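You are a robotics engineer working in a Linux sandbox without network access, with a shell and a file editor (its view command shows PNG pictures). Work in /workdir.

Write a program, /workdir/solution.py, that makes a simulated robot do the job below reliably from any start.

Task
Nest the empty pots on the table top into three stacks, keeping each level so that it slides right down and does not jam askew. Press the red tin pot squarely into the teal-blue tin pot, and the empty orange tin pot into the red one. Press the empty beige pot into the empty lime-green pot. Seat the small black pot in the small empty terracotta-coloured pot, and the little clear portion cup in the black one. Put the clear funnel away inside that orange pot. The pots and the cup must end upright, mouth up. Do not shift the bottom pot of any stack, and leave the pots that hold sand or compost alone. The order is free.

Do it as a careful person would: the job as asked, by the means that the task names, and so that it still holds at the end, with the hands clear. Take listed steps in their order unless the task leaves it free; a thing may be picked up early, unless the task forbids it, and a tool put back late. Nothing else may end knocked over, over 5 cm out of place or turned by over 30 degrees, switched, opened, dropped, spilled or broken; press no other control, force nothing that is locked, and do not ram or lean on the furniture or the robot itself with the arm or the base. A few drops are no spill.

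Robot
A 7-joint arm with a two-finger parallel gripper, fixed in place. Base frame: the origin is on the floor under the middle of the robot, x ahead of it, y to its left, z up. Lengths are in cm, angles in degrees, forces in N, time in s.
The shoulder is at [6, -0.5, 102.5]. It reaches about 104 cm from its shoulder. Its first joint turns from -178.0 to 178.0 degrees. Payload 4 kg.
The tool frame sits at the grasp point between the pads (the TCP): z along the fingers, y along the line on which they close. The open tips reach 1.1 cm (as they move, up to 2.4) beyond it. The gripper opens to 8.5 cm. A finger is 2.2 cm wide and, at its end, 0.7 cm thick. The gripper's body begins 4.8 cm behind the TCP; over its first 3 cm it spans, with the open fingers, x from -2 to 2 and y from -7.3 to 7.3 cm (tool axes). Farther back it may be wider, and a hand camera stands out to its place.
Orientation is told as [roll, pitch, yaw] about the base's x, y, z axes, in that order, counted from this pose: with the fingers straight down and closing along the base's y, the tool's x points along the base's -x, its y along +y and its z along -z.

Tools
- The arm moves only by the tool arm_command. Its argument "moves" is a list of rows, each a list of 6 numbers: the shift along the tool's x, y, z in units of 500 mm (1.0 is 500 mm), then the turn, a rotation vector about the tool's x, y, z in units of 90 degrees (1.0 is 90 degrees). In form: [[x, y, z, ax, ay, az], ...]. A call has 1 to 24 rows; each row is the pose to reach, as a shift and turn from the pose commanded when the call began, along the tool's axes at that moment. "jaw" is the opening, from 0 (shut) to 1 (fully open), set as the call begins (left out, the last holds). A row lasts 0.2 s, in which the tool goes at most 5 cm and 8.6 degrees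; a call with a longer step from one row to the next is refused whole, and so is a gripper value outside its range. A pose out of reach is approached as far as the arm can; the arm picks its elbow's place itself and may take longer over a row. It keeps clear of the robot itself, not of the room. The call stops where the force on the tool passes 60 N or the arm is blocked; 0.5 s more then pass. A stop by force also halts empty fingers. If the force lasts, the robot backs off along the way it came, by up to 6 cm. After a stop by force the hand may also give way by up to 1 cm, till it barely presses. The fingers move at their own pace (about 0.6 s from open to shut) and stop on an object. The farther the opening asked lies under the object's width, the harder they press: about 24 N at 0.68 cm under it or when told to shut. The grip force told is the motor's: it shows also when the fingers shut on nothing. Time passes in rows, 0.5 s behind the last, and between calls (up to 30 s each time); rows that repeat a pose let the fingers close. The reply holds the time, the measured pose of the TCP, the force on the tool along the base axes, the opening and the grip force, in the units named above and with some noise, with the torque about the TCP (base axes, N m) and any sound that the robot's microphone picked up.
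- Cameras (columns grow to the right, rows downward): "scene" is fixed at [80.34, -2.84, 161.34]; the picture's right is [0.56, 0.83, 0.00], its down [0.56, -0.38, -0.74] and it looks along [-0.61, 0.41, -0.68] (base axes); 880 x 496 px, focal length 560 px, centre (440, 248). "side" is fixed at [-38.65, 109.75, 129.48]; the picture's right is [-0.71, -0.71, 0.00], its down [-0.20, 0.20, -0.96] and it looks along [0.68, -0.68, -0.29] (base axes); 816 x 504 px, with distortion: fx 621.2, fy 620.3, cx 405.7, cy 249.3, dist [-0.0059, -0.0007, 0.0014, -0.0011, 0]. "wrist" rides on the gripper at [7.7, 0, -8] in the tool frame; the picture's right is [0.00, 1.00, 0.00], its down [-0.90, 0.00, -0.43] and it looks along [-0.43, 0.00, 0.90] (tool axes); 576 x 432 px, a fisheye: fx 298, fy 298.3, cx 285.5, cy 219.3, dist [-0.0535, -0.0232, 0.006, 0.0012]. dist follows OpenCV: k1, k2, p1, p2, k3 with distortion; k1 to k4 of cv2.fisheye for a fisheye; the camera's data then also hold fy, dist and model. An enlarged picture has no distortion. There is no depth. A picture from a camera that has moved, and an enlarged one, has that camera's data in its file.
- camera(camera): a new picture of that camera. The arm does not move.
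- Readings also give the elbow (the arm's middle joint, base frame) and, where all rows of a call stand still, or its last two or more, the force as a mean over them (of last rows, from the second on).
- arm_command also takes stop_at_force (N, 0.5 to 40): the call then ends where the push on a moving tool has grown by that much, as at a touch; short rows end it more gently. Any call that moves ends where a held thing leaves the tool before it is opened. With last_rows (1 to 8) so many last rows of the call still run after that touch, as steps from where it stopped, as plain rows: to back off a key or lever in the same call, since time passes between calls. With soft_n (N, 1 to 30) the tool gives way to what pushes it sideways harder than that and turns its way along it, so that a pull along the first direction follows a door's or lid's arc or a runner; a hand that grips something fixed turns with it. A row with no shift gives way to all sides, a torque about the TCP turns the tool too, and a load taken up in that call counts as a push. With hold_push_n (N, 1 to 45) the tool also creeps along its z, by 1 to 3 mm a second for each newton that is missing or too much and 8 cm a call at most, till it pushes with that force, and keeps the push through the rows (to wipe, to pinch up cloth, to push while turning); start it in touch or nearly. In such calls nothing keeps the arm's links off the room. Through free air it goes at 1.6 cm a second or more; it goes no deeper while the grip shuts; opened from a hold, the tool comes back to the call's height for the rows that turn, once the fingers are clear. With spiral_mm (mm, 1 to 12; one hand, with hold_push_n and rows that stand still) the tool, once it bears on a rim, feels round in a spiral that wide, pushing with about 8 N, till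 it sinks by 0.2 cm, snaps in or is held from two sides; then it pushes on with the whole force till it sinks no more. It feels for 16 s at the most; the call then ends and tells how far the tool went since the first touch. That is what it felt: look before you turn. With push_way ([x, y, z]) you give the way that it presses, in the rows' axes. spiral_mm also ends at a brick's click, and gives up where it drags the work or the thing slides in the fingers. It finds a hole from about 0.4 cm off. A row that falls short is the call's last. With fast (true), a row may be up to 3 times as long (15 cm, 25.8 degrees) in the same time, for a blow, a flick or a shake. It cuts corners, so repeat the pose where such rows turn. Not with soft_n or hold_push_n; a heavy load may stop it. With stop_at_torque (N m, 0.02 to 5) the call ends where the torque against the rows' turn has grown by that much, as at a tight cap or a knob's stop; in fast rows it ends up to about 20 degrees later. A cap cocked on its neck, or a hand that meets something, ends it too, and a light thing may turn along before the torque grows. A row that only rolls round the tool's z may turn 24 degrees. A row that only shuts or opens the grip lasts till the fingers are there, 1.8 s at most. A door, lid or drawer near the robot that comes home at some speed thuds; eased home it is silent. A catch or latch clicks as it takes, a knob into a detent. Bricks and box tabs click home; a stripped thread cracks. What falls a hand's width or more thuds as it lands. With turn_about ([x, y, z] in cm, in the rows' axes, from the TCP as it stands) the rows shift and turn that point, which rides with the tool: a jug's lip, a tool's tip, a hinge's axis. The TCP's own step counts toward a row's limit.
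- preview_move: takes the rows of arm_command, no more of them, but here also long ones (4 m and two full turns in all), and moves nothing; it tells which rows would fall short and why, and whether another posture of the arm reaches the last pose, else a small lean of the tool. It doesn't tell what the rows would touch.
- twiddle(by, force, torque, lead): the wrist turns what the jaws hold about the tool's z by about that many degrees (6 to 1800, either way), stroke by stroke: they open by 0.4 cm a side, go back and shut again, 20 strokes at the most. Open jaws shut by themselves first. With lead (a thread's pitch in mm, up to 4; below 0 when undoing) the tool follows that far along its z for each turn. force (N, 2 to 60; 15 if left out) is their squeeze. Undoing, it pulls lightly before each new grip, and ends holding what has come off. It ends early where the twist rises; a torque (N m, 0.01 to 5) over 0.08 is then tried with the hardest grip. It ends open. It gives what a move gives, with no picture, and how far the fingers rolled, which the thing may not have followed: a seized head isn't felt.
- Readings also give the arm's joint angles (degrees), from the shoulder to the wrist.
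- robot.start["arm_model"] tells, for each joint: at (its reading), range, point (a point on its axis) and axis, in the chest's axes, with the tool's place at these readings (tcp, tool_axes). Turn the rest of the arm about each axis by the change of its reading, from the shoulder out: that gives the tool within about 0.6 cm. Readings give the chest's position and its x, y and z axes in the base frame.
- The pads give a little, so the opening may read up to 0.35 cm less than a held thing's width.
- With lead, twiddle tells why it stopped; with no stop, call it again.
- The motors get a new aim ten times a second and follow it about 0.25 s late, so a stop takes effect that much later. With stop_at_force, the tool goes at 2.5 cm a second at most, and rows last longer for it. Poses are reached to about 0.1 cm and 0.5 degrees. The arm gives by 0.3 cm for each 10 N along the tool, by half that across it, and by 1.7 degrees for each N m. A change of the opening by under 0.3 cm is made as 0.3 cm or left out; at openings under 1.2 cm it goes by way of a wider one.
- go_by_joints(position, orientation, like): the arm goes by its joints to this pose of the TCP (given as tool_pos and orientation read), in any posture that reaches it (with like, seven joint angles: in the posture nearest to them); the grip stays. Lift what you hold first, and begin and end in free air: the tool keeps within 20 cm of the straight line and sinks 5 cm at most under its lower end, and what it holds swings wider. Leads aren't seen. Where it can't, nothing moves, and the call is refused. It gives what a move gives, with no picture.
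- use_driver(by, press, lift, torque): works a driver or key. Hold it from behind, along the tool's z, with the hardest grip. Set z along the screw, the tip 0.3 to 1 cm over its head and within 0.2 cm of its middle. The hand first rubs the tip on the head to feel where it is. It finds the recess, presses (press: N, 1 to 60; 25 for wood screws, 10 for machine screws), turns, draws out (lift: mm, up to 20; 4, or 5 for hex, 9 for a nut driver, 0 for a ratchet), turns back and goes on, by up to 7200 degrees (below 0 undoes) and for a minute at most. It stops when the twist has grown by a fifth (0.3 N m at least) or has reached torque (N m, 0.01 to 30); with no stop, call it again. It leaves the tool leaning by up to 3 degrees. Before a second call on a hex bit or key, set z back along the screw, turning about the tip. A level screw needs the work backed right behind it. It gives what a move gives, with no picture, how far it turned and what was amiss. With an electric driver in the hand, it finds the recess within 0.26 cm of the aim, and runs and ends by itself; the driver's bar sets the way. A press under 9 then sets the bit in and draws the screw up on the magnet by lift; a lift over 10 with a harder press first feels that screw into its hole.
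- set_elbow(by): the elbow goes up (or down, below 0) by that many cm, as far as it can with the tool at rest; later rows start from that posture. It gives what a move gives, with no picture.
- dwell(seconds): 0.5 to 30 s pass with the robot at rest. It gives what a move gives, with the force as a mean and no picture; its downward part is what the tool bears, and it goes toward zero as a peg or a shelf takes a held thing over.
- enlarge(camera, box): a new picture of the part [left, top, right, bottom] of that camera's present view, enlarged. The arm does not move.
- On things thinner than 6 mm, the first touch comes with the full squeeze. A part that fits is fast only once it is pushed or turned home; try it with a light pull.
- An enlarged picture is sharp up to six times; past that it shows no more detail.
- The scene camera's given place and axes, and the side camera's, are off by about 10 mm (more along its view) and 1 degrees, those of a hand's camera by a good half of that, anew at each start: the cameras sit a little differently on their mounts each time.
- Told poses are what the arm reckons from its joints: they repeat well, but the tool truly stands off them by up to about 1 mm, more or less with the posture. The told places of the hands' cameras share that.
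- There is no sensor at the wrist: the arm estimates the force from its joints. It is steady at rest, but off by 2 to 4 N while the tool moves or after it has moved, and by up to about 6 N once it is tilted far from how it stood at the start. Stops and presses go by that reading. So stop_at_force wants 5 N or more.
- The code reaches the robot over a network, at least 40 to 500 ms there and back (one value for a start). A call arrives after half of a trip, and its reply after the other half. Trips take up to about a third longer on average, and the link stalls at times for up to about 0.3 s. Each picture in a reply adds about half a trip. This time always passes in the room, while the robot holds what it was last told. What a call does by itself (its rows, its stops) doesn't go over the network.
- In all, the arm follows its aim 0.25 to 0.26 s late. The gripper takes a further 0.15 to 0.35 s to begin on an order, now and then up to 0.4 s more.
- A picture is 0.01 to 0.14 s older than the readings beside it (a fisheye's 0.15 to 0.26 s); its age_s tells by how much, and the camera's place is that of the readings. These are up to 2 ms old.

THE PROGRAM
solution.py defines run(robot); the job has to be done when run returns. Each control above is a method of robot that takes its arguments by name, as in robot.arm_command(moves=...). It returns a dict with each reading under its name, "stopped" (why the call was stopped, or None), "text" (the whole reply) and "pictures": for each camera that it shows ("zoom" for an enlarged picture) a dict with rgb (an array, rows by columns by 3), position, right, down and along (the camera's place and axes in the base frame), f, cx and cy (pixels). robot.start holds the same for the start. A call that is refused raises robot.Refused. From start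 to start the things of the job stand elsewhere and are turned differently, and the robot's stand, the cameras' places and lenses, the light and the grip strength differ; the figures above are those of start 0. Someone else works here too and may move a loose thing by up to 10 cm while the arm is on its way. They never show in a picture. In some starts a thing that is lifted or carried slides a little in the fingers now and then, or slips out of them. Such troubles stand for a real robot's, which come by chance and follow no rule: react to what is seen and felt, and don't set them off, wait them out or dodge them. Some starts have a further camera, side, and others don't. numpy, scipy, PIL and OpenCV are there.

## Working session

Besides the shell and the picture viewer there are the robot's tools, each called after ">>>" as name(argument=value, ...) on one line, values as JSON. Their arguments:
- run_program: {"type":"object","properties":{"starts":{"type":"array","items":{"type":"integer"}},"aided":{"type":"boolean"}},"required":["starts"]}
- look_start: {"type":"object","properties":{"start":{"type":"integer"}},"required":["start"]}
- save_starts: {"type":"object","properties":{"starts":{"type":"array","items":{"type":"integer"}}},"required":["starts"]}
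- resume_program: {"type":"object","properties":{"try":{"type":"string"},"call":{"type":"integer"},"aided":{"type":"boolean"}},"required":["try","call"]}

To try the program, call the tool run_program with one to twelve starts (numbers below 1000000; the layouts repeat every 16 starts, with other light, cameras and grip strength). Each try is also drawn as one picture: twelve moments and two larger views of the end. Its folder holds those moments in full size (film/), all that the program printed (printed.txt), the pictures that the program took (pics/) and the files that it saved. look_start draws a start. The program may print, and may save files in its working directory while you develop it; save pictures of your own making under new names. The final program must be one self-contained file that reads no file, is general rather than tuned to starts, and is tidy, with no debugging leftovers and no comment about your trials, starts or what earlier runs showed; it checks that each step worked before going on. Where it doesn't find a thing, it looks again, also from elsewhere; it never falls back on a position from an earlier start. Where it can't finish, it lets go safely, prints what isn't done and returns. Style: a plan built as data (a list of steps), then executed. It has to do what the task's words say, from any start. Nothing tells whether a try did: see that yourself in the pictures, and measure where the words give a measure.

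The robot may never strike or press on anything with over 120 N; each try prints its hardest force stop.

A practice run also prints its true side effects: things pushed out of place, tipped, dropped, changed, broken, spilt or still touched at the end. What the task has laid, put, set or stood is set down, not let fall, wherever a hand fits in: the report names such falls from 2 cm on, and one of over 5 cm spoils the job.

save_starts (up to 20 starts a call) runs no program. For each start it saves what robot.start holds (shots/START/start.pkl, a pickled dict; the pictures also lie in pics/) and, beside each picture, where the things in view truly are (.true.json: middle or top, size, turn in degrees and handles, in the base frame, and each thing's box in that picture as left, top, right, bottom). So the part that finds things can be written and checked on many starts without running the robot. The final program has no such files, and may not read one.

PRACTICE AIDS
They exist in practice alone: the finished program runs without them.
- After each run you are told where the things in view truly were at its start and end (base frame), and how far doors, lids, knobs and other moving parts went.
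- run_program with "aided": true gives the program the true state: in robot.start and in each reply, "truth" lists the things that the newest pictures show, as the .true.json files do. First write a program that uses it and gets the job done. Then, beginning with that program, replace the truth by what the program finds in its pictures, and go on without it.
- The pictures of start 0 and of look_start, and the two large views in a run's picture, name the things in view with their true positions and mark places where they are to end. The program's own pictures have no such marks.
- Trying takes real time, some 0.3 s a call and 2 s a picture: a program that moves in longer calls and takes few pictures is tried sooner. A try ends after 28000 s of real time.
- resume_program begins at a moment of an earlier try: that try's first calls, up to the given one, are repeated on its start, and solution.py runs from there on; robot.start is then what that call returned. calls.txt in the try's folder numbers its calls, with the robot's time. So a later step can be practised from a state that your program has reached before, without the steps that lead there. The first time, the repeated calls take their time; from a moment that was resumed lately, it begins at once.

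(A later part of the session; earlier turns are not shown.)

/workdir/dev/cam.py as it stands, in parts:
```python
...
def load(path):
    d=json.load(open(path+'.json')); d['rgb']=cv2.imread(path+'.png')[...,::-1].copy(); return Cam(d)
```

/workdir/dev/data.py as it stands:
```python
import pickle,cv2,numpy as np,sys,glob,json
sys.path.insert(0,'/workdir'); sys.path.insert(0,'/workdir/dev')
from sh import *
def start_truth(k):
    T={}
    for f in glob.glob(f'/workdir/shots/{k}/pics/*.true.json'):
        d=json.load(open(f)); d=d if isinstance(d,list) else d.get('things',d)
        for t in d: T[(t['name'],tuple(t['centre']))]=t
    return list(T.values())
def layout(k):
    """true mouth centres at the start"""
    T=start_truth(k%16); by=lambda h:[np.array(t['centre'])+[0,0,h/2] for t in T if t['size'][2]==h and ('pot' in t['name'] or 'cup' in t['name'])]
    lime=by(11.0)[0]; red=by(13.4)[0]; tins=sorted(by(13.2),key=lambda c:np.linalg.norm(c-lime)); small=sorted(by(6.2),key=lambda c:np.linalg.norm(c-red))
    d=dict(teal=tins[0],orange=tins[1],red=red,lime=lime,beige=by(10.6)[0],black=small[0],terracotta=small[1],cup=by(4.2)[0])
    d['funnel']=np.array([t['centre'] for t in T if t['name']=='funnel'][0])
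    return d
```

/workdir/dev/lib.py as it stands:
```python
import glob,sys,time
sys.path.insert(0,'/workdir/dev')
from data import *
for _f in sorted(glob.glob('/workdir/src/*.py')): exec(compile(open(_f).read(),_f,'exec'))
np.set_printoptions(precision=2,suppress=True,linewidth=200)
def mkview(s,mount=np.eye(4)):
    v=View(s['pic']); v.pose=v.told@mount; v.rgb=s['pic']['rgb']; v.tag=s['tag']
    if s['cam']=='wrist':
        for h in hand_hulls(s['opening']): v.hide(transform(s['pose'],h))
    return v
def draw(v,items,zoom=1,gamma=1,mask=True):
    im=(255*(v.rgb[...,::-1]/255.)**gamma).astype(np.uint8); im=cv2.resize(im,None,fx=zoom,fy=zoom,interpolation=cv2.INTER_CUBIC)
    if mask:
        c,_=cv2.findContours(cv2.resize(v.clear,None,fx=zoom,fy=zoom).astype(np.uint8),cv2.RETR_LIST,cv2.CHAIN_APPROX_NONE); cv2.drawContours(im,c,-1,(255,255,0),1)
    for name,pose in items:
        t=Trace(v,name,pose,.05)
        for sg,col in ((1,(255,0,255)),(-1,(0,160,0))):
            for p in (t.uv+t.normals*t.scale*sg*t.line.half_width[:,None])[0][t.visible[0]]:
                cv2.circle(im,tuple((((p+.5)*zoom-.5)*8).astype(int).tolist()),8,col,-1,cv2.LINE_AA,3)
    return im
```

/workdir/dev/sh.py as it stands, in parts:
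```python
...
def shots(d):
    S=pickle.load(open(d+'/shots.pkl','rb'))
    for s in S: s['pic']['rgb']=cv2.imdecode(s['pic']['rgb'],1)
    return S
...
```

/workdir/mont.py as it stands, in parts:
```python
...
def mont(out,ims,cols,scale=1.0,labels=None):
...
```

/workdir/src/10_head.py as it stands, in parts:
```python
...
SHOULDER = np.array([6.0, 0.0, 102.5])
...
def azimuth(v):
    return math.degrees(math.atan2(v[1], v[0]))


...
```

```bash
cd /workdir/dev && cat e4.py; echo ------; cat e5.py; echo -----; cat e6.py; echo ----; cat devlog.py
```

```text
CAM=make_pose((7.7,0,-8),np.array([[0,1,0],[-0.902,0,-0.431],[-0.431,0,0.902]]).T/np.array([1,math.hypot(.902,.431),math.hypot(.902,.431)]))
def view_pose(eye,target,spin):
    along=unit(target-eye); right=unit(np.cross(-heading(spin),along))
    return make_pose(eye,np.stack([right,np.cross(along,right),along],1))@np.linalg.inv(CAM)
KIND={'teal':'tin','red':'tin','orange':'tin','lime':'fibre','beige':'fibre','terracotta':'spare','black':'spare','cup':'portion','funnel':'funnel'}
class Job:
    def __init__(s,robot):
        s.robot=robot; s.arm=Arm(robot); s.shots=[]; s.seen={}
    def shot(s,tag,cam='wrist',box=None):
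        r=s.robot.enlarge(camera=cam,box=box) if box else s.robot.camera(camera=cam)
        p=r['pictures']['zoom' if box else cam]
        s.shots.append(dict(tag=tag,cam=cam,zoom=bool(box),pose=s.arm.pose,opening=s.arm.opening,truth=r['truth'],pic={k:(cv2.imencode('.png',v)[1] if k=='rgb' else v) for k,v in p.items()}))
        s.truth=r['truth']; return p
    def zoom(s,tag,pic,P,half):
        q=(np.array(P)-pic['position']); q=np.array([q@pic['right'],q@pic['down'],q@pic['along']])
        r=np.hypot(q[0],q[1]); t=math.atan2(r,q[2]); k=pic['dist']; uv=q[:2]/r*t*(1+k[0]*t*t+k[1]*t**4)
        uv=uv*pic['f']+[pic['cx'],pic['cy']]; h=half*pic['f']/np.linalg.norm(q); H,W=pic['rgb'].shape[:2]
        if 30<uv[0]<W-30 and 30<uv[1]<H-100: s.shot(tag,'wrist',[int(max(0,uv[0]-h)),int(max(0,uv[1]-h)),int(min(W,uv[0]+h)),int(min(H,uv[1]+h))])
    def true(s,name,guess=None,truth=None):
        guess=s.at[name] if guess is None else guess
        c=[t for t in (truth or s.arm.reading['truth']) if t['name'].startswith(KIND[name])]
        if not c: return None
        h=SHAPES[name].height/2 if name in SHAPES else 0
        return min(c,key=lambda t:np.linalg.norm(np.array(t['centre'])+UP*h-guess))
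    def tell(s,tag,*names,guess=None):
        out=[]
        for i,n in enumerate(names):
            t=s.true(n,guess if i==0 else None)
            if t: out.append(f"{n} {t['centre']} y{t['yaw']} t{t['tilt']} {t['foot_top_z']}")
        l=s.arm.reading
        log(f"  {tag:6s} t={l['time']} z={l['tool_pos'][2]} F={l['contact_force']} w={l['gripper_width']}/{l['finger_force']}",*out)
    def update(s,*names):
        s.arm.rest()
        for n in names:
            t=s.true(n)
            if t is None: log('   not seen',n); continue
            new=np.array(t['centre'])+UP*(SHAPES[n].height/2 if n in SHAPES else 0)
            if np.linalg.norm(new-s.at[n])>1: log('   MOVED',n,s.at[n],new,t['tilt'])
            s.at[n]=new
    def room(s,opening,load=None,skip=(),floor=85):
        cyl=[(*s.at[n][:2],SHAPES[n].radius,s.at[n][2]) for n in SHAPES if n not in skip]
        cyl+=[(x,y,r,85+h) for x,y in s.jars for r,h in JAR_PROFILE]
        return Room(cyl,floor,opening,load)
    def survey(s):
        T=s.robot.start['truth']; by=lambda h:[np.array(t['centre']) for t in T if t['size'][2]==h and 'pot' in t['name']]
        lime=by(11.0)[0]; red=by(13.4)[0]; tins=sorted(by(13.2),key=lambda c:np.linalg.norm(c-lime)); small=sorted(by(6.2),key=lambda c:np.linalg.norm(c-red))
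        s.rot=azimuth(red-lime)-azimuth(np.array([47.5-31.8,45.4-55.9])); s.rot=round(s.rot/45)*45
        X=lambda x,y,z:rotation(UP,s.rot)@np.array([x-31.8,y-55.9,0])+[lime[0],lime[1],z]
        s.at=dict(teal=tins[0],orange=tins[1],red=red,lime=lime,beige=by(10.6)[0],black=small[0],terracotta=small[1],cup=X(7.8,68.6,87.1))
        s.at={n:c+UP*SHAPES[n].height/2 for n,c in s.at.items()}; s.at['funnel']=X(20.9,61.8,86.6)
        s.jars=[X(*p,0)[:2] for p in ((4.3,52.5),(29.5,82),(71,60))]
        c=(lime+red+tins[0])/3; az=azimuth(c-SHOULDER); P=lambda r,a,z:SHOULDER*[1,1,0]+r*heading(az+a)+UP*z
        room=Room([],113.5,8.5); rng=np.random.default_rng(int(abs(c[0])*10))
        for i,(re,ae,rt,at,spin) in enumerate(((42,-22,42,-22,0),(62,-18,62,-18,-60),(40,-5,55,-5,-110),(62,5,62,5,60),(42,18,62,18,100),(64,26,64,26,0))):
            for k in (1,.8,.6,.4,.2,0):
                T=view_pose(P(re,ae,130),P(rt,at,88),az+ae+spin*k)
                if room.comfort(T)>0: break
            s.arm.travel(T,room); s.arm.rest(); show(s.arm,f'view{i} k={k}'); pic=s.shot(f'survey{i}')
            if i>=3: s.zoom(f'tile{i}',pic,(s.at['funnel']+s.at['cup'])/2+rng.normal(0,2,3)*[1,1,0],16)
        s.shot('scene','scene')
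    def nest(s,inner,outer,depth,gap,force):
        arm=s.arm; sh=SHAPES[inner]; log('== nest',inner,outer); t0=time.time(); jaw=2.6 if sh.radius>5 else 2.0
        seat=s.at[outer]+UP*gap; over=s.at[outer]+UP*(sh.height+1.5); best=[]
        for flip,lean in itertools.product((1,-1),(0,-12,12)):
            picks=[];puts=[]
            for side in range(0,360,15):
                G=rim_pinch(sh,depth,side,flip,lean); P=moved(G,s.at[inner])
                picks.append((s.room(jaw,skip=[inner]).comfort(P,backed_off(P,depth+3),moved(P,UP*7)),side))
                puts.append((s.room(1.6,skip=[inner,outer,'teal' if outer=='red' else 'terracotta' if outer=='black' else '']).comfort(moved(G,seat),moved(G,over)),side))
            for (a,s1),(b,s2) in itertools.product(picks,puts):
                if a>0 and b>0: best.append((a+b-abs(lean)/20-abs((s1-s2+180)%360-180)/200,s1,s2,flip,lean,a,b))
        best.sort(reverse=True); log('  choice',np.array(best[0]),len(best),time.time()-t0)
        _,s1,s2,flip,lean,_,_=best[0]; G=rim_pinch(sh,depth,s1,flip,lean)
        arm.set_jaw(jaw)
        for _ in range(3):
            P=moved(G,s.at[inner]); old=s.at[inner]
            arm.travel(backed_off(P,depth+3),s.room(jaw,floor=91 if inner!='cup' else 89)); s.shot('hover_'+inner); s.update(inner,outer)
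            if np.linalg.norm(old-s.at[inner])<1: break
        P=moved(G,s.at[inner]); show(arm,'  hover')
        arm.go(P); s.shot('straddle_'+inner); arm.set_jaw(0); s.tell('shut',inner)
        held=lambda:transform(arm.pose@np.linalg.inv(G),np.zeros(3))
        arm.go(moved(P,UP*2),0.5); s.tell('lift2',inner,guess=held()); arm.go(moved(P,UP*7)); s.tell('lift7',inner,guess=held()); s.shot('held_'+inner)
        load=placed(np.linalg.inv(G),pot_spheres(sh)); G2=rim_pinch(sh,depth,s2,flip,lean); t0=time.time()
        arm.travel(moved(G2,over),s.room(.5,load,skip=[inner],floor=91)); s.shot('over_'+inner); s.update(outer); show(arm,'  over'); s.tell('over',inner,outer,guess=held())
        t=s.true(inner,held()); err=np.array(t['centre'])+UP*sh.height/2-held()
        if np.linalg.norm(err)>3: log('LOST',err); s.shot('lost','scene'); raise StepFailed('lost')
        seat=s.at[outer]+UP*gap-err*[1,1,0]
        arm.go(moved(G2,seat+UP*(sh.height+1.5-gap)))
        hit=arm.feel(moved(G2,seat+UP*2),6,0.5); s.tell('in%d'%hit,inner,outer,guess=held()); s.shot('in_'+inner)
        if inner=='cup':
            off=-heading(s2)*0.75; arm.go(moved(arm.pose,off)); seat=seat+off; s.tell('off',inner,outer,guess=held())
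            for h in (1.4,1.1,.8,.5,.2):
                hit=arm.feel(moved(G2,seat+UP*h),5,0.15); s.tell(f'h{h} {hit}',inner,outer,'terracotta',guess=held())
                if hit: break
        else:
            hit=arm.feel(moved(G2,seat-UP*1),6,0.15); s.tell('dn%d'%hit,inner,outer,guess=held())
        if force: arm.press_down(force); s.tell('press',inner,outer,guess=held())
        s.at[inner]=held(); s.shot('seated_'+inner)
        arm.set_jaw(1.6 if inner!='cup' else .9); s.tell('open',inner,outer); arm.go(backed_off(arm.pose,depth+3)); s.tell('left',inner,outer); s.shot('left_'+inner); s.update(inner)
    def funnel(s):
        arm=s.arm; log('== funnel'); s.shot('scene','scene')
        s_dir=heading(151+s.rot); axis=s_dir*cos(19)-UP*sin(19); mouth=s.at['funnel']-4*axis
        F=make_pose(mouth,tool_axes(np.cross(UP,s_dir),axis)); tau=20
        z=-(UP*cos(tau)+s_dir*sin(tau)); y=np.cross(z,s_dir); y=unit(y)
        P=make_pose(mouth+axis*0.45+z*(0.7-tip_reach(6)),tool_axes(y,z)); room=s.room(7.6); log('  margins',*room.margins([P,backed_off(P,7)]))
        arm.set_jaw(7.6); arm.travel(backed_off(P,7),s.room(7.6,floor=91)); pic=s.shot('hover_funnel'); s.update('funnel'); show(arm,'  hover')
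        arm.go(P); s.shot('straddle_funnel'); s.tell('at','funnel'); arm.set_jaw(5.6); s.tell('shut','funnel'); show(arm,'  grip')
        H=np.linalg.inv(P)@F; held=lambda:transform(arm.pose@H,np.array([0,0,4.]))
        arm.go(moved(P,UP*8)); s.tell('lift','funnel',guess=held()); s.shot('held_funnel')
        load=placed(H,solid_spheres(FUNNEL_PROFILE)); best=[]
        for spot in s.spots:
            for a in range(0,360,15):
                d=heading(a); F2=make_pose(spot*[1,1,0]+UP*(85+3*sin(33)+0.05),tool_axes(np.cross(UP,d),UP*cos(33)+d*sin(33))); Q=F2@np.linalg.inv(H)
                best.append((s.room(7.6,floor=80).comfort(Q,moved(Q,UP*8),backed_off(Q,7)),a,Q,spot))
        best.sort(key=lambda b:-b[0]); _,a,Q,spot=best[0]; log('  stand',best[0][0],a,spot,[round(b[0],1) for b in best[:12]],angle_between(Q[:3,2],-UP),s.room(7.6).margins([Q])[0])
        arm.travel(moved(Q,UP*9),s.room(6,load,floor=91)); s.shot('over_funnel'); s.shot('scene','scene'); arm.rest(); s.tell('over','funnel',guess=held()); show(arm,'  over')
        arm.go(moved(Q,UP*1)); hit=arm.feel(Q,5,.15); s.tell('dn%d'%hit,'funnel',guess=held()); s.at['funnel']=held()
        arm.set_jaw(7.6); arm.rest(1); s.tell('open','funnel'); s.shot('stood_funnel'); arm.go(backed_off(arm.pose,7)); s.tell('left','funnel'); s.shot('left_funnel'); s.update('funnel')
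        s.shot('scene','scene'); tipp=s.at['funnel']+UP*4; best=[]; pot=s.at['orange']
        for a in range(0,360,15):
            G=make_pose(-UP*1.6+UP*tip_reach(.9),tool_axes(heading(a),-UP))
            best.append((s.room(3).comfort(moved(G,tipp),moved(G,tipp+UP*8))+s.room(1,skip=['orange','red','teal']).comfort(moved(G,pot+UP*10),moved(G,pot-UP*5)),a,G))
        best.sort(key=lambda b:-b[0]); _,a,G=best[0]; log('  spout',best[0][0],a)
        arm.set_jaw(3); arm.travel(moved(G,tipp+UP*5),s.room(3,floor=93.5)); s.shot('hover_spout'); arm.go(moved(G,tipp)); s.shot('straddle_spout'); arm.set_jaw(0); s.tell('shut','funnel')
        H=np.linalg.inv(moved(G,tipp))@make_pose(tipp-UP*8); arm.go(moved(G,tipp+UP*8)); s.tell('lift','funnel',guess=held()); s.shot('held_spout')
        arm.travel(moved(G,pot+UP*10),s.room(1,placed(H,solid_spheres(FUNNEL_PROFILE)),floor=91)); s.shot('over_spout'); arm.rest(); s.tell('over','funnel','orange',guess=held())
        hit=arm.feel(moved(G,pot-UP*5.5),5,.3); s.tell('dn%d'%hit,'funnel','orange',guess=held()); s.at['funnel']=held(); s.shot('in_spout')
        arm.set_jaw(1.6); s.tell('open','funnel','orange'); arm.go(moved(G,pot+UP*6)); s.shot('left_spout'); arm.rest(); s.tell('left','funnel','orange','teal')

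class Spy:
    def __init__(s,robot): s.r=robot; s.start=robot.start; s.prev=None; s.job=None; s.Refused=robot.Refused
    def __getattr__(s,k): return getattr(s.r,k)
    def arm_command(s,**kw):
        r=s.r.arm_command(**kw)
        pre=r['text'][:r['text'].index('time:')].strip(); post=[k for k in r if 'sound' in k or 'heard' in k]
        if post or (pre and 'changed by as much' not in pre): log('   !!',r['time'],pre[:110],[r[k] for k in post])
        c=[t for t in r['truth'] if any(t['name'].startswith(k) for k in KIND.values())]
        if c and r['gripper_width']<6.5 and (r['finger_force']>1 or s.prev is not None) and kw.get('jaw',0)<0.08 or (c and r['finger_force']>3):
            p=np.array(r['tool_pos']); t=min(c,key=lambda t:np.linalg.norm(np.array(t['centre'])+UP*t['size'][2]/2-p)) if s.prev is None else min(c,key=lambda t:np.linalg.norm(np.array(t['centre'])-p-(Rotation.from_euler('xyz',r['orientation'],degrees=True).as_matrix()@s.prev[0])))
            rel=Rotation.from_euler('xyz',r['orientation'],degrees=True).as_matrix().T@(np.array(t['centre'])-p)
            if s.prev is not None and (np.linalg.norm(rel-s.prev[0])>0.4 or r['finger_force']<0.6*s.prev[1]): log('   SLIDE',r['time'],t['name'],rel-s.prev[0],'tilt',t['tilt'],'foot',t['foot_top_z'][0],'w',r['gripper_width'],r['finger_force'])
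            s.prev=(rel,r['finger_force'])
        else: s.prev=None
        return r
def run(robot):
    j=Job(Spy(robot))
    try:
        j.survey(); j.spots=[j.at[n].copy() for n in ('red','orange','beige','black')]
        for step in (('red','teal',3.0,3.95,18),('orange','red',2.3,2.9,18),('beige','lime',1.8,2.15,18),('black','terracotta',1.8,2.4,10),('cup','black',1.1,-1.7,0),None):
            for k in range(3):
                try:
                    j.nest(*step) if step else j.funnel(); break
                except StepFailed as e:
                    log('FAILED',e); j.shot('failed'); j.shot('scene','scene'); n=step[0] if step else 'funnel'; j.arm.rest(2); t=j.true(n,j.arm.pose[:3,3]); log(t)
                    j.arm.set_jaw(2)
                    if t is None or not step or t['tilt']>10 or t['foot_top_z'][0]>85.5: break
                    j.at[n]=np.array(t['centre'])+UP*t['size'][2]/2
    except Exception: log(traceback.format_exc())
    pickle.dump(j.shots,open('shots.pkl','wb'))
------
CAM=make_pose((7.7,0,-8),np.array([[0,1,0],[-0.902,0,-0.431],[-0.431,0,0.902]]).T/np.array([1,math.hypot(.902,.431),math.hypot(.902,.431)]))
def view_pose(eye,target,spin):
    along=unit(target-eye); right=unit(np.cross(-heading(spin),along))
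    return make_pose(eye,np.stack([right,np.cross(along,right),along],1))@np.linalg.inv(CAM)
KIND={'teal':'tin','red':'tin','orange':'tin','lime':'fibre','beige':'fibre','terracotta':'spare','black':'spare','cup':'portion','funnel':'funnel'}
class Job:
    def __init__(s,robot):
        s.robot=robot; s.arm=Arm(robot); s.shots=[]; s.seen={}
    def shot(s,tag,cam='wrist',box=None):
        r=s.robot.enlarge(camera=cam,box=box) if box else s.robot.camera(camera=cam)
        p=r['pictures']['zoom' if box else cam]
        s.shots.append(dict(tag=tag,cam=cam,zoom=bool(box),pose=s.arm.pose,opening=s.arm.opening,truth=r['truth'],pic={k:(cv2.imencode('.png',v)[1] if k=='rgb' else v) for k,v in p.items()}))
        s.truth=r['truth']; return p
    def zoom(s,tag,pic,P,half):
        q=(np.array(P)-pic['position']); q=np.array([q@pic['right'],q@pic['down'],q@pic['along']])
        r=np.hypot(q[0],q[1]); t=math.atan2(r,q[2]); k=pic['dist']; uv=q[:2]/r*t*(1+k[0]*t*t+k[1]*t**4)
        uv=uv*pic['f']+[pic['cx'],pic['cy']]; h=half*pic['f']/np.linalg.norm(q); H,W=pic['rgb'].shape[:2]
        if 30<uv[0]<W-30 and 30<uv[1]<H-100: s.shot(tag,'wrist',[int(max(0,uv[0]-h)),int(max(0,uv[1]-h)),int(min(W,uv[0]+h)),int(min(H,uv[1]+h))])
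    def true(s,name,guess=None,truth=None):
        guess=s.at[name] if guess is None else guess
        c=[t for t in (truth or s.arm.reading['truth']) if t['name'].startswith(KIND[name])]
        if not c: return None
        h=SHAPES[name].height/2 if name in SHAPES else 0
        return min(c,key=lambda t:np.linalg.norm(np.array(t['centre'])+UP*h-guess))
    def tell(s,tag,*names,guess=None):
        out=[]
        for i,n in enumerate(names):
< truncated lines 188-321 >
...[0,1,0],[-0.902,0,-0.431],[-0.431,0,0.902]]).T/np.array([1,math.hypot(.902,.431),math.hypot(.902,.431)]))
def view_pose(eye,target,spin):
    along=unit(target-eye); right=unit(np.cross(-heading(spin),along))
    return make_pose(eye,np.stack([right,np.cross(along,right),along],1))@np.linalg.inv(CAM)
KIND={'teal':'tin','red':'tin','orange':'tin','lime':'fibre','beige':'fibre','terracotta':'spare','black':'spare','cup':'portion','funnel':'funnel'}
class Job:
    def __init__(s,robot):
        s.robot=robot; s.arm=Arm(robot); s.shots=[]; s.seen={}
    def shot(s,tag,cam='wrist',box=None):
        r=s.robot.enlarge(camera=cam,box=box) if box else s.robot.camera(camera=cam)
        p=r['pictures']['zoom' if box else cam]
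        s.shots.append(dict(tag=tag,cam=cam,zoom=bool(box),pose=s.arm.pose,opening=s.arm.opening,truth=r['truth'],pic={k:(cv2.imencode('.png',v)[1] if k=='rgb' else v) for k,v in p.items()}))
        s.truth=r['truth']; return p
    def zoom(s,tag,pic,P,half):
        q=(np.array(P)-pic['position']); q=np.array([q@pic['right'],q@pic['down'],q@pic['along']])
        r=np.hypot(q[0],q[1]); t=math.atan2(r,q[2]); k=pic['dist']; uv=q[:2]/r*t*(1+k[0]*t*t+k[1]*t**4)
        uv=uv*pic['f']+[pic['cx'],pic['cy']]; h=half*pic['f']/np.linalg.norm(q); H,W=pic['rgb'].shape[:2]
        if 30<uv[0]<W-30 and 30<uv[1]<H-100: s.shot(tag,'wrist',[int(max(0,uv[0]-h)),int(max(0,uv[1]-h)),int(min(W,uv[0]+h)),int(min(H,uv[1]+h))])
    def true(s,name,guess=None,truth=None):
        guess=s.at[name] if guess is None else guess
        c=[t for t in (truth or s.arm.reading['truth']) if t['name'].startswith(KIND[name])]
        if not c: return None
        h=SHAPES[name].height/2 if name in SHAPES else 0
        return min(c,key=lambda t:np.linalg.norm(np.array(t['centre'])+UP*h-guess))
    def tell(s,tag,*names,guess=None):
        out=[]
        for i,n in enumerate(names):
            t=s.true(n,guess if i==0 else None)
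            if t: out.append(f"{n} {t['centre']} y{t['yaw']} t{t['tilt']} {t['foot_top_z']}")
        l=s.arm.reading
        log(f"  {tag:6s} t={l['time']} z={l['tool_pos'][2]} F={l['contact_force']} w={l['gripper_width']}/{l['finger_force']}",*out)
    def update(s,*names):
        s.arm.rest()
        for n in names:
            t=s.true(n)
            if t is None: log('   not seen',n); continue
            new=np.array(t['centre'])+UP*(SHAPES[n].height/2 if n in SHAPES else 0)
            if np.linalg.norm(new-s.at[n])>1: log('   MOVED',n,s.at[n],new,t['tilt'])
            s.at[n]=new
    def room(s,opening,load=None,skip=(),floor=85):
        cyl=[(*s.at[n][:2],SHAPES[n].radius,s.at[n][2]) for n in SHAPES if n not in skip]
        cyl+=[(x,y,r,85+h) for x,y in s.jars for r,h in JAR_PROFILE]
        return Room(cyl,floor,opening,load)
    def survey(s):
        T=s.robot.start['truth']; by=lambda h:[np.array(t['centre']) for t in T if t['size'][2]==h and 'pot' in t['name']]
        lime=by(11.0)[0]; red=by(13.4)[0]; tins=sorted(by(13.2),key=lambda c:np.linalg.norm(c-lime)); small=sorted(by(6.2),key=lambda c:np.linalg.norm(c-red))
        s.rot=azimuth(red-lime)-azimuth(np.array([47.5-31.8,45.4-55.9])); s.rot=round(s.rot/45)*45
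        X=lambda x,y,z:rotation(UP,s.rot)@np.array([x-31.8,y-55.9,0])+[lime[0],lime[1],z]
        s.at=dict(teal=tins[0],orange=tins[1],red=red,lime=lime,beige=by(10.6)[0],black=small[0],terracotta=small[1],cup=X(7.8,68.6,87.1))
        s.at={n:c+UP*SHAPES[n].height/2 for n,c in s.at.items()}; s.at['funnel']=X(20.9,61.8,86.6)
        s.jars=[X(*p,0)[:2] for p in ((4.3,52.5),(29.5,82),(71,60))]
        c=(lime+red+tins[0])/3; az=azimuth(c-SHOULDER); P=lambda r,a,z:SHOULDER*[1,1,0]+r*heading(az+a)+UP*z
        room=Room([],113.5,8.5); rng=np.random.default_rng(int(abs(c[0])*10))
        for i,(re,ae,rt,at,spin) in enumerate(((42,-22,42,-22,0),(62,-18,62,-18,-60),(40,-5,55,-5,-110),(62,5,62,5,60),(42,18,62,18,100),(64,26,64,26,0))):
            for k in (1,.8,.6,.4,.2,0):
                T=view_pose(P(re,ae,130),P(rt,at,88),az+ae+spin*k)
                if room.comfort(T)>0: break
            s.arm.travel(T,room); s.arm.rest(); show(s.arm,f'view{i} k={k}'); pic=s.shot(f'survey{i}')
            if i>=3: s.zoom(f'tile{i}',pic,(s.at['funnel']+s.at['cup'])/2+rng.normal(0,2,3)*[1,1,0],16)
        s.shot('scene','scene')
    def nest(s,inner,outer,depth,gap,force):
        arm=s.arm; sh=SHAPES[inner]; log('== nest',inner,outer); t0=time.time(); jaw=2.6 if sh.radius>5 else 2.0
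        seat=s.at[outer]+UP*gap; over=s.at[outer]+UP*(sh.height+1.5); best=[]
        for flip,lean in itertools.product((1,-1),(0,-12,12)):
            picks=[];puts=[]
            for side in range(0,360,15):
                G=rim_pinch(sh,depth,side,flip,lean); P=moved(G,s.at[inner])
                picks.append((s.room(jaw,skip=[inner]).comfort(P,backed_off(P,depth+3),moved(P,UP*7)),side))
                puts.append((s.room(1.6,skip=[inner,outer,'teal' if outer=='red' else 'terracotta' if outer=='black' else '']).comfort(moved(G,seat),moved(G,over)),side))
            for (a,s1),(b,s2) in itertools.product(picks,puts):
                if a>0 and b>0: best.append((a+b-abs(lean)/20-abs((s1-s2+180)%360-180)/200,s1,s2,flip,lean,a,b))
        best.sort(reverse=True); log('  choice',np.array(best[0]),len(best),time.time()-t0)
        _,s1,s2,flip,lean,_,_=best[0]; G=rim_pinch(sh,depth,s1,flip,lean)
        arm.set_jaw(jaw)
        for _ in range(3):
            P=moved(G,s.at[inner]); old=s.at[inner]
            arm.travel(backed_off(P,depth+3),s.room(jaw,floor=91 if inner!='cup' else 89)); s.shot('hover_'+inner); s.update(inner,outer)
            if np.linalg.norm(old-s.at[inner])<1: break
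        P=moved(G,s.at[inner]); show(arm,'  hover')
        arm.go(P); s.shot('straddle_'+inner); arm.set_jaw(0); s.tell('shut',inner)
        held=lambda:transform(arm.pose@np.linalg.inv(G),np.zeros(3))
        arm.go(moved(P,UP*2),0.5); s.tell('lift2',inner,guess=held()); arm.go(moved(P,UP*7)); s.tell('lift7',inner,guess=held()); s.shot('held_'+inner)
        load=placed(np.linalg.inv(G),pot_spheres(sh)); G2=rim_pinch(sh,depth,s2,flip,lean); t0=time.time()
        arm.travel(moved(G2,over),s.room(.5,load,skip=[inner],floor=91)); s.shot('over_'+inner); s.update(outer); show(arm,'  over'); s.tell('over',inner,outer,guess=held())
        t=s.true(inner,held()); err=np.array(t['centre'])+UP*sh.height/2-held()
        if np.linalg.norm(err)>3: log('LOST',err); s.shot('lost','scene'); raise StepFailed('lost')
        seat=s.at[outer]+UP*gap-err*[1,1,0]
        arm.go(moved(G2,seat+UP*(sh.height+1.5-gap)))
        hit=arm.feel(moved(G2,seat+UP*2),6,0.5); s.tell('in%d'%hit,inner,outer,guess=held()); s.shot('in_'+inner)
        if inner=='cup':
            off=-heading(s2)*0.75; arm.go(moved(arm.pose,off)); seat=seat+off; s.tell('off',inner,outer,guess=held())
            for h in (1.4,1.1,.8,.5,.2):
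                hit=arm.feel(moved(G2,seat+UP*h),5,0.15); s.tell(f'h{h} {hit}',inner,outer,'terracotta',guess=held())
                if hit: break
        else:
            hit=arm.feel(moved(G2,seat-UP*1),6,0.15); s.tell('dn%d'%hit,inner,outer,guess=held())
        if force: arm.press_down(force); s.tell('press',inner,outer,guess=held())
        s.at[inner]=held(); s.shot('seated_'+inner)
        arm.set_jaw(1.6 if inner!='cup' else .9); s.tell('open',inner,outer); arm.go(backed_off(arm.pose,depth+3)); s.tell('left',inner,outer); s.shot('left_'+inner); s.update(inner)
    def funnel(s):
        arm=s.arm; log('== funnel'); s.shot('scene','scene')
        s_dir=heading(151+s.rot); axis=s_dir*cos(19)-UP*sin(19); mouth=s.at['funnel']-4*axis
        F=make_pose(mouth,tool_axes(np.cross(UP,s_dir),axis)); tau=20
        z=-(UP*cos(tau)+s_dir*sin(tau)); y=np.cross(z,s_dir); y=unit(y)
        P=make_pose(mouth+axis*0.45+z*(0.7-tip_reach(6)),tool_axes(y,z)); room=s.room(7.6); log('  margins',*room.margins([P,backed_off(P,7)]))
        arm.set_jaw(7.6); arm.travel(backed_off(P,7),s.room(7.6,floor=91)); pic=s.shot('hover_funnel'); s.update('funnel'); show(arm,'  hover')
        arm.go(P); s.shot('straddle_funnel'); s.tell('at','funnel')
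        for w in np.arange(5.7,3,-0.35):
            arm.set_jaw(w); s.tell(f'shut{w:.2f}','funnel')
            if arm.reading['finger_force']>8: break
        show(arm,'  grip'); s.shot('shut_funnel')
        H=np.linalg.inv(P)@F; held=lambda:transform(arm.pose@H,np.array([0,0,4.]))
        arm.go(moved(P,UP*8)); s.tell('lift','funnel',guess=held()); s.shot('held_funnel')
        load=placed(H,solid_spheres(FUNNEL_PROFILE)); best=[]
        for spot in s.spots:
            for a in range(0,360,15):
                d=heading(a); F2=make_pose(spot*[1,1,0]+UP*(85+3*sin(33)+0.05),tool_axes(np.cross(UP,d),UP*cos(33)+d*sin(33))); Q=F2@np.linalg.inv(H)
                best.append((s.room(7.6,floor=80).comfort(Q,moved(Q,UP*8),backed_off(Q,7)),a,Q,spot))
        best.sort(key=lambda b:-b[0]); _,a,Q,spot=best[0]; log('  stand',best[0][0],a,spot,[round(b[0],1) for b in best[:12]],angle_between(Q[:3,2],-UP),s.room(7.6).margins([Q])[0])
        arm.travel(moved(Q,UP*9),s.room(6,load,floor=91)); s.shot('over_funnel'); s.shot('scene','scene'); arm.rest(); s.tell('over','funnel',guess=held()); show(arm,'  over')
        arm.go(moved(Q,UP*1)); hit=arm.feel(Q,5,.15); s.tell('dn%d'%hit,'funnel',guess=held()); s.at['funnel']=held()
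        arm.set_jaw(7.6); arm.rest(1); s.tell('open','funnel'); s.shot('stood_funnel'); arm.go(backed_off(arm.pose,7)); s.tell('left','funnel'); s.shot('left_funnel'); s.update('funnel')
        s.shot('scene','scene'); tipp=s.at['funnel']+UP*4; best=[]; pot=s.at['orange']
        for a in range(0,360,15):
            G=make_pose(-UP*1.6+UP*tip_reach(.9),tool_axes(heading(a),-UP))
            best.append((s.room(3).comfort(moved(G,tipp),moved(G,tipp+UP*8))+s.room(1,skip=['orange','red','teal']).comfort(moved(G,pot+UP*10),moved(G,pot-UP*5)),a,G))
        best.sort(key=lambda b:-b[0]); _,a,G=best[0]; log('  spout',best[0][0],a)
        arm.set_jaw(3); arm.travel(moved(G,tipp+UP*5),s.room(3,floor=93.5)); s.shot('hover_spout'); arm.go(moved(G,tipp)); s.shot('straddle_spout'); arm.set_jaw(0); s.tell('shut','funnel')
        H=np.linalg.inv(moved(G,tipp))@make_pose(tipp-UP*8); arm.go(moved(G,tipp+UP*8)); s.tell('lift','funnel',guess=held()); s.shot('held_spout')
        arm.travel(moved(G,pot+UP*10),s.room(1,placed(H,solid_spheres(FUNNEL_PROFILE)),floor=91)); s.shot('over_spout'); arm.rest(); s.tell('over','funnel','orange',guess=held())
        hit=arm.feel(moved(G,pot-UP*5.5),5,.3); s.tell('dn%d'%hit,'funnel','orange',guess=held()); s.at['funnel']=held(); s.shot('in_spout')
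        arm.set_jaw(1.6); s.tell('open','funnel','orange'); arm.go(moved(G,pot+UP*6)); s.shot('left_spout'); arm.rest(); s.tell('left','funnel','orange','teal')

class Spy:
    def __init__(s,robot): s.r=robot; s.start=robot.start; s.prev=None; s.job=None; s.Refused=robot.Refused
    def __getattr__(s,k): return getattr(s.r,k)
    def arm_command(s,**kw):
        r=s.r.arm_command(**kw)
        pre=r['text'][:r['text'].index('time:')].strip(); post=[k for k in r if 'sound' in k or 'heard' in k]
        if post or (pre and 'changed by as much' not in pre): log('   !!',r['time'],pre[:110],[r[k] for k in post])
        c=[t for t in r['truth'] if any(t['name'].startswith(k) for k in KIND.values())]
        if c and r['gripper_width']<6.5 and (r['finger_force']>1 or s.prev is not None) and kw.get('jaw',0)<0.08 or (c and r['finger_force']>3):
            p=np.array(r['tool_pos']); t=min(c,key=lambda t:np.linalg.norm(np.array(t['centre'])+UP*t['size'][2]/2-p)) if s.prev is None else min(c,key=lambda t:np.linalg.norm(np.array(t['centre'])-p-(Rotation.from_euler('xyz',r['orientation'],degrees=True).as_matrix()@s.prev[0])))
            rel=Rotation.from_euler('xyz',r['orientation'],degrees=True).as_matrix().T@(np.array(t['centre'])-p)
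            if s.prev is not None and (np.linalg.norm(rel-s.prev[0])>0.4 or r['finger_force']<0.6*s.prev[1]): log('   SLIDE',r['time'],t['name'],rel-s.prev[0],'tilt',t['tilt'],'foot',t['foot_top_z'][0],'w',r['gripper_width'],r['finger_force'])
            s.prev=(rel,r['finger_force'])
        else: s.prev=None
        return r

def run(robot):
    j=Job(Spy(robot))
    try:
        j.rot=0; A=lambda *p:np.array(p,float)
        j.at=dict(teal=A(26.2,40.3,98.2),red=A(26.2,40.3,102.1),orange=A(26.3,40.2,104.7),lime=A(31.8,55.9,96),beige=A(31.8,55.9,98.2),terracotta=A(11.6,76.2,91.2),black=A(11.6,76.2,93.6),cup=A(7.8,68.6,89.2),funnel=A(20.9,61.8,86.6))
        j.jars=[(4.3,52.5),(29.5,82),(71,60)]; j.spots=[A(47.5,45.4,98),A(37.5,22.7,98),A(46.4,61.7,95),A(61.5,43.1,91)]
        j.arm.rest(); log(j.arm.reading['truth']); show(j.arm,'start')
        cup(j)
    except Exception: log(traceback.format_exc())
    pickle.dump(j.shots,open('shots.pkl','wb'))

def cup(s):
    arm=s.arm; depth=1.7; best=[]
    def G(side,lean):
        axes=tool_axes(heading(side),-UP)@rotation((0,1,0),lean)
        return make_pose(-UP*depth-tip_reach(.5)*axes[:,2],axes)
    lean=7; a=max((s.room(1,skip=['cup']).comfort(moved(G(k,lean),s.at['cup']),moved(G(k,lean),s.at['cup']+UP*7)),k) for k in range(0,360,15))
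    b=max((s.room(1,skip=['cup','black','terracotta']).comfort(moved(G(k,17),s.at['black']-UP*1.7),moved(G(k,17),s.at['black']+UP*6)),k) for k in range(0,360,15))
    log(a,b); k1,k2=a[1],b[1]; g=G(k1,lean); arm.set_jaw(0)
    for _ in range(3):
        old=s.at['cup']; arm.travel(moved(g,old+UP*5),s.room(.5,floor=89)); s.shot('hover_cup'); s.update('cup')
        if np.linalg.norm(old-s.at['cup'])<1: break
    P=moved(g,s.at['cup']); arm.go(moved(P,UP*2.5)); s.shot('near_cup'); arm.go(P,.4); s.shot('straddle_cup'); s.tell('in','cup')
    for w in (1.3,1.7,2.1,2.5):
        arm.set_jaw(w); s.tell(f'open{w}','cup')
        if abs(arm.reading['finger_force'])>8: break
    s.shot('open_cup'); held=lambda:transform(arm.pose@np.linalg.inv(g),np.zeros(3))
    arm.go(moved(P,UP*7)); s.tell('lift','cup',guess=held()); s.shot('held_cup')
    g=G(k2,17); arm.travel(moved(g,s.at['black']+UP*6),s.room(1,placed(np.linalg.inv(g),pot_spheres(SHAPES['cup'])),skip=['cup'],floor=89)); s.shot('over_cup'); s.update('black'); s.tell('over','cup','black',guess=held())
    hit=arm.feel(moved(g,s.at['black']-UP*2.0),5,.3); s.tell(f'dn {hit}','cup','black','terracotta',guess=held()); s.shot('seated_cup'); s.at['cup']=held()
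    arm.set_jaw(0); s.tell('shut','cup','black'); arm.go(moved(arm.pose,UP*7),.6); s.shot('left_cup'); arm.rest(); s.tell('left','cup','black','terracotta')
----
import pickle,time,traceback
_L=open('log.txt','w')
def log(*a): print(*[np.round(x,2).tolist() if isinstance(x,(np.ndarray,float)) else x for x in a],file=_L,flush=True)
def show(arm,tag):
    l=arm.reading
    log(tag,'t',l['time'],l['tool_pos'],l['orientation'],'F',l['contact_force'],'w',l['gripper_width'],l['finger_force'],'j',[round(x) for x in l['joint angles']])
```

View /workdir/start0/pics/000_scene.png

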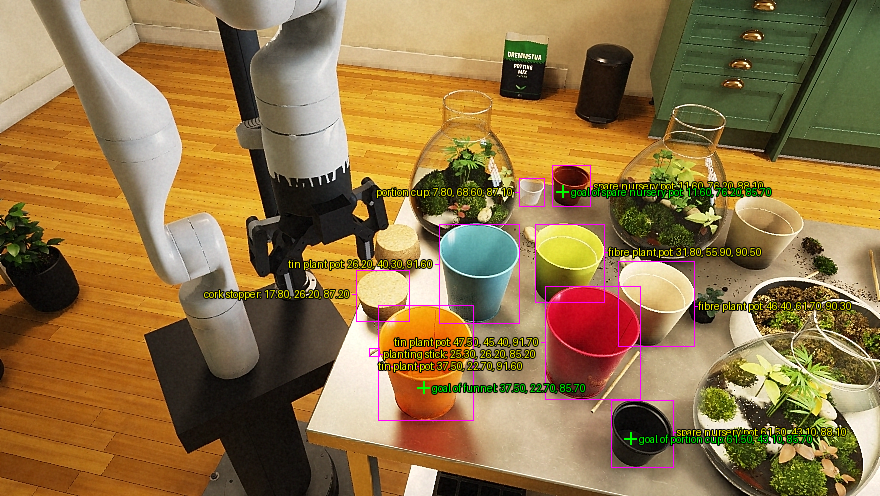

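View /workdir/start0/pics/000_wrist.png

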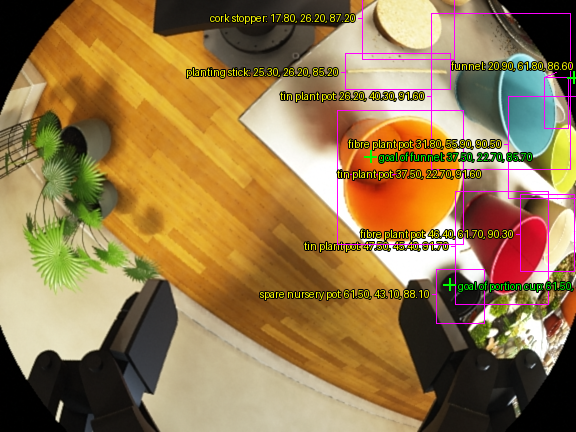

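```bash
cd /workdir/dev && cat > /tmp/a.py <<'E'
import sys; sys.path.insert(0,'/workdir/dev')
from lib import *
S=shots('/workdir/runs/006_start0'); print([s['tag'] for s in S])
ims=[bgr(s) for s in S if s['tag'].startswith('survey')]
mont('/workdir/v/a.png',ims,3,1)
st=pickle.load(open('/workdir/shots/0/start.pkl','rb')); print(st.keys()); print({k:list(v.keys()) for k,v in st['pictures'].items()})
for k in range(16):
    st=pickle.load(open(f'/workdir/shots/{k}/start.pkl','rb')); L=layout(k)
    print(k,st['tool_pos'],st['orientation'],list(st['pictures']),' '.join(f"{n[:3]}({np.hypot(p[0]-6,p[1]):.0f},{azimuth(p-SHOULDER):.0f})" for n,p in L.items()))
E
python3 /tmp/a.py; cat ../mont.py; cat t3.py | head -40
```

```text
['survey0', 'survey1', 'survey2', 'survey3', 'tile3', 'survey4', 'tile4', 'survey5', 'tile5', 'scene', 'hover_red', 'straddle_red', 'held_red', 'over_red', 'in_red', 'seated_red', 'left_red', 'hover_orange', 'straddle_orange', 'held_orange', 'over_orange', 'in_orange', 'seated_orange', 'left_orange', 'hover_beige', 'straddle_beige', 'held_beige', 'over_beige', 'in_beige', 'seated_beige', 'left_beige', 'hover_black', 'straddle_black', 'held_black', 'over_black', 'in_black', 'seated_black', 'left_black', 'hover_cup', 'hover_cup', 'straddle_cup', 'held_cup', 'over_cup', 'in_cup', 'seated_cup', 'left_cup', 'scene', 'hover_funnel', 'straddle_funnel', 'held_funnel', 'over_funnel', 'scene', 'stood_funnel', 'left_funnel', 'scene', 'hover_spout', 'straddle_spout', 'held_spout', 'over_spout', 'in_spout', 'left_spout']
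dict_keys(['stopped', 'text', 'time', 'tool_pos', 'orientation', 'contact_force', 'moment', 'gripper_width', 'finger_force', 'joint angles', 'elbow', 'chest position', 'chest axes', 'pictures', 'arm_model'])
{'scene': ['position', 'right', 'down', 'along', 'f', 'cx', 'cy', 'age_s', 'rgb'], 'wrist': ['position', 'right', 'down', 'along', 'f', 'cx', 'cy', 'fy', 'dist', 'model', 'age_s', 'rgb'], 'side': ['position', 'right', 'down', 'along', 'f', 'cx', 'cy', 'fy', 'dist', 'model', 'age_s', 'rgb']}
0 [36.05, 10.75, 117.38] [0.0, 0.0, 0.0] ['scene', 'wrist', 'side'] tea(45,63) ora(39,36) red(62,48) lim(62,65) bei(74,57) bla(70,38) ter(76,86) cup(69,88) fun(64,76)
1 [36.66, 25.06, 117.39] [0.1, 0.0, 0.0] ['scene', 'wrist', 'side'] tea(39,59) ora(38,34) red(57,43) lim(55,62) bei(68,54) bla(64,30) ter(68,83) cup(62,88) fun(57,75)
2 [33.07, 17.92, 117.38] [0.0, 0.0, 0.1] ['scene', 'wrist', 'side'] tea(39,59) ora(39,25) red(57,43) lim(55,62) bei(68,54) bla(66,33) ter(70,85) cup(62,88) fun(57,75)
3 [27.01, 26.2, 120.54] [0.1, 0.0, 0.0] ['scene', 'wrist', 'side'] tea(39,59) ora(41,33) red(57,43) lim(55,62) bei(68,54) bla(66,33) ter(68,83) cup(62,88) fun(57,75)
4 [12.6, 35.43, 117.41] [0.1, 0.0, 0.1] ['scene', 'wrist', 'side'] tea(40,66) ora(34,35) red(56,48) lim(57,67) bei(69,58) bla(65,37) ter(69,85) cup(65,92) fun(59,79)
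5 [10.73, 36.03, 120.34] [0.1, 0.0, 0.0] ['scene', 'wrist', 'side'] tea(40,66) ora(38,38) red(56,48) lim(57,67) bei(69,58) bla(59,33) ter(71,86) cup(65,92) fun(59,79)
6 [2.65, 37.51, 117.42] [0.0, 0.0, 0.1] ['scene', 'wrist', 'side'] tea(38,51) ora(40,19) red(57,38) lim(54,57) bei(67,49) bla(67,29) ter(65,79) cup(58,85) fun(54,70)
7 [11.05, 35.96, 117.43] [0.1, 0.0, 0.1] ['scene', 'wrist', 'side'] tea(38,51) ora(40,18) red(57,38) lim(54,57) bei(67,49) bla(67,29) ter(67,82) cup(58,85) fun(54,70)
8 [29.01, 23.98, 120.92] [0.0, 0.0, -0.1] ['scene', 'wrist', 'side'] tea(44,57) ora(42,28) red(61,43) lim(60,61) bei(73,53) bla(71,34) ter(74,82) cup(65,85) fun(61,72)
9 [33.3, 17.54, 117.36] [0.0, 0.0, 0.0] ['scene', 'wrist', 'side'] tea(43,51) ora(45,23) red(62,38) lim(59,56) bei(72,49) bla(72,30) ter(70,78) cup(62,82) fun(59,68)
10 [42.45, 16.61, 122.27] [0.0, -0.1, 0.0] ['scene', 'wrist', 'side'] tea(39,59) ora(40,24) red(57,43) lim(55,62) bei(68,54) bla(65,30) ter(69,83) cup(62,88) fun(57,75)
11 [35.87, 11.58, 120.57] [0.2, -0.1, 0.0] ['scene', 'wrist', 'side'] tea(38,51) ora(39,19) red(57,38) lim(54,57) bei(67,49) bla(67,29) ter(65,79) cup(58,85) fun(54,70)
12 [17.91, 33.03, 120.23] [0.0, 0.0, -0.1] ['scene', 'wrist', 'side'] tea(40,66) ora(39,44) red(56,48) lim(57,67) bei(69,58) bla(65,37) ter(71,86) cup(65,92) fun(59,79)
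13 [10.95, 35.99, 117.42] [0.0, 0.0, 0.1] ['scene', 'wrist', 'side'] tea(38,51) ora(41,20) red(57,38) lim(54,57) bei(67,49) bla(64,25) ter(66,81) cup(58,85) fun(54,70)
14 [12.47, 35.48, 121.52] [0.0, 0.0, 0.1] ['scene', 'wrist', 'side'] tea(38,51) ora(39,18) red(57,38) lim(54,57) bei(67,49) bla(67,29) ter(65,79) cup(58,85) fun(54,70)
15 [32.66, -18.68, 120.92] [0.0, 0.1, 0.0] ['scene', 'wrist', 'side'] tea(37,16) ora(35,-17) red(55,-1) lim(54,18) bei(66,9) bla(60,-15) ter(67,39) cup(61,45) fun(56,31)
#!/usr/bin/env python3
"""mont.py out cols scale files..."""
import sys,cv2,numpy as np,os
def mont(out,ims,cols,scale=1.0,labels=None):
    h=max(i.shape[0] for i in ims); w=max(i.shape[1] for i in ims)
    ims=[cv2.copyMakeBorder(i,0,h-i.shape[0],0,w-i.shape[1],0) for i in ims]
    if scale!=1: ims=[cv2.resize(i,None,fx=scale,fy=scale,interpolation=cv2.INTER_AREA if scale<1 else cv2.INTER_CUBIC) for i in ims]
    if labels:
        for i,l in zip(ims,labels):
            cv2.putText(i,l,(3,13),0,0.45,(0,0,0),3); cv2.putText(i,l,(3,13),0,0.45,(255,255,255),1)
    while len(ims)%cols: ims.append(np.zeros_like(ims[0]))
    cv2.imwrite(out,np.vstack([np.hstack(ims[k:k+cols]) for k in range(0,len(ims),cols)]))
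if __name__=='__main__':
    fs=sys.argv[4:]
    mont(sys.argv[1],[cv2.imread(f) for f in fs],int(sys.argv[2]),float(sys.argv[3]),[os.path.basename(f)[:-4] for f in fs])
from lib import *
KIND={'tin plant pot':('teal','red','orange'),'fibre plant pot':('lime','beige'),'spare nursery pot':('black','terracotta'),'portion cup':('cup',)}
def true_things(s,v):
    """name -> mouth, for upright things, named by size and colour"""
    out={}
    for t in s['truth']:
        if t['name'] not in KIND: continue
        h=t['size'][2]; c=np.array(t['centre'])+UP*h/2
        if t['tilt']>0: continue
        n={13.4:'red',11.0:'lime',10.6:'beige',4.2:'cup'}.get(h)
        if n is None:
            L=s['L']; 
            if h==13.2: n='teal' if np.linalg.norm(c-L['teal'])<1.5 else 'orange'
            else: n='terracotta' if np.linalg.norm(c-L['terracotta'])<1.5 else 'black'
        out[n]=c
    for lo,hi in (('teal','red'),('red','orange'),('lime','beige'),('terracotta','black'),('cup','black')):
        if lo in out and hi in out and level_distance(out[lo],out[hi])<3: out[lo+'_']=out[lo]
    return {n:c for n,c in out.items() if n[-1]!='_' and n+'_' not in out}
def load_run(k,run='006'):
    S=shots(f'/workdir/runs/{run}_start{k}'); R=[]
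    for s in S:
        s['L']=layout(k)
        if s['cam']=='wrist' and not s['zoom'] and s['tag'].split('_')[0].rstrip('0123456789') in ('survey','hover','straddle','left') and 'funnel' not in s['tag'] and 'spout' not in s['tag']:
            v=mkview(s); v.true=true_things(s,v); R.append(v)
    return R
if __name__=='__main__':
  M={}; strips={n:[] for n in SHAPES}
  for k in (0,1,6,15):
    V=load_run(k)
    sight=[(v,n) for v in V for n,c in v.true.items() if Trace(v,n,make_pose(c),.1).visible.mean()>.45 and angle_between(v.eye-c,UP)<50]
    model=lambda p,v,n:(v.told@nudged(np.eye(4),p),make_pose(v.true[n]))
    p=fit_outlines(sight,model,np.array([.5]*3+[.6]*3),(1.6,1,.6,.35,.25)); M[k]=nudged(np.eye(4),p); print(k,len(sight),p)
    for v,n in sight:
        c=v.true[n]; v.pose=v.told@M[k]
        if np.linalg.norm(v.eye-c)<27:
            t=Trace(v,n,make_pose(c),.05); sh=np.linspace(-1,1,61)
            uv=t.uv[0][None]+(t.normals*t.scale)[None]*sh[:,None,None]
            im=sample(v.rgb[...,::-1].copy(),uv); im[:,~t.visible[0]]=128
            if n!='cup': im[:3,t.line.weights[:,0]>.5]=(0,255,0)
            im=cv2.resize(im,None,fx=3,fy=2,interpolation=cv2.INTER_LINEAR)
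```

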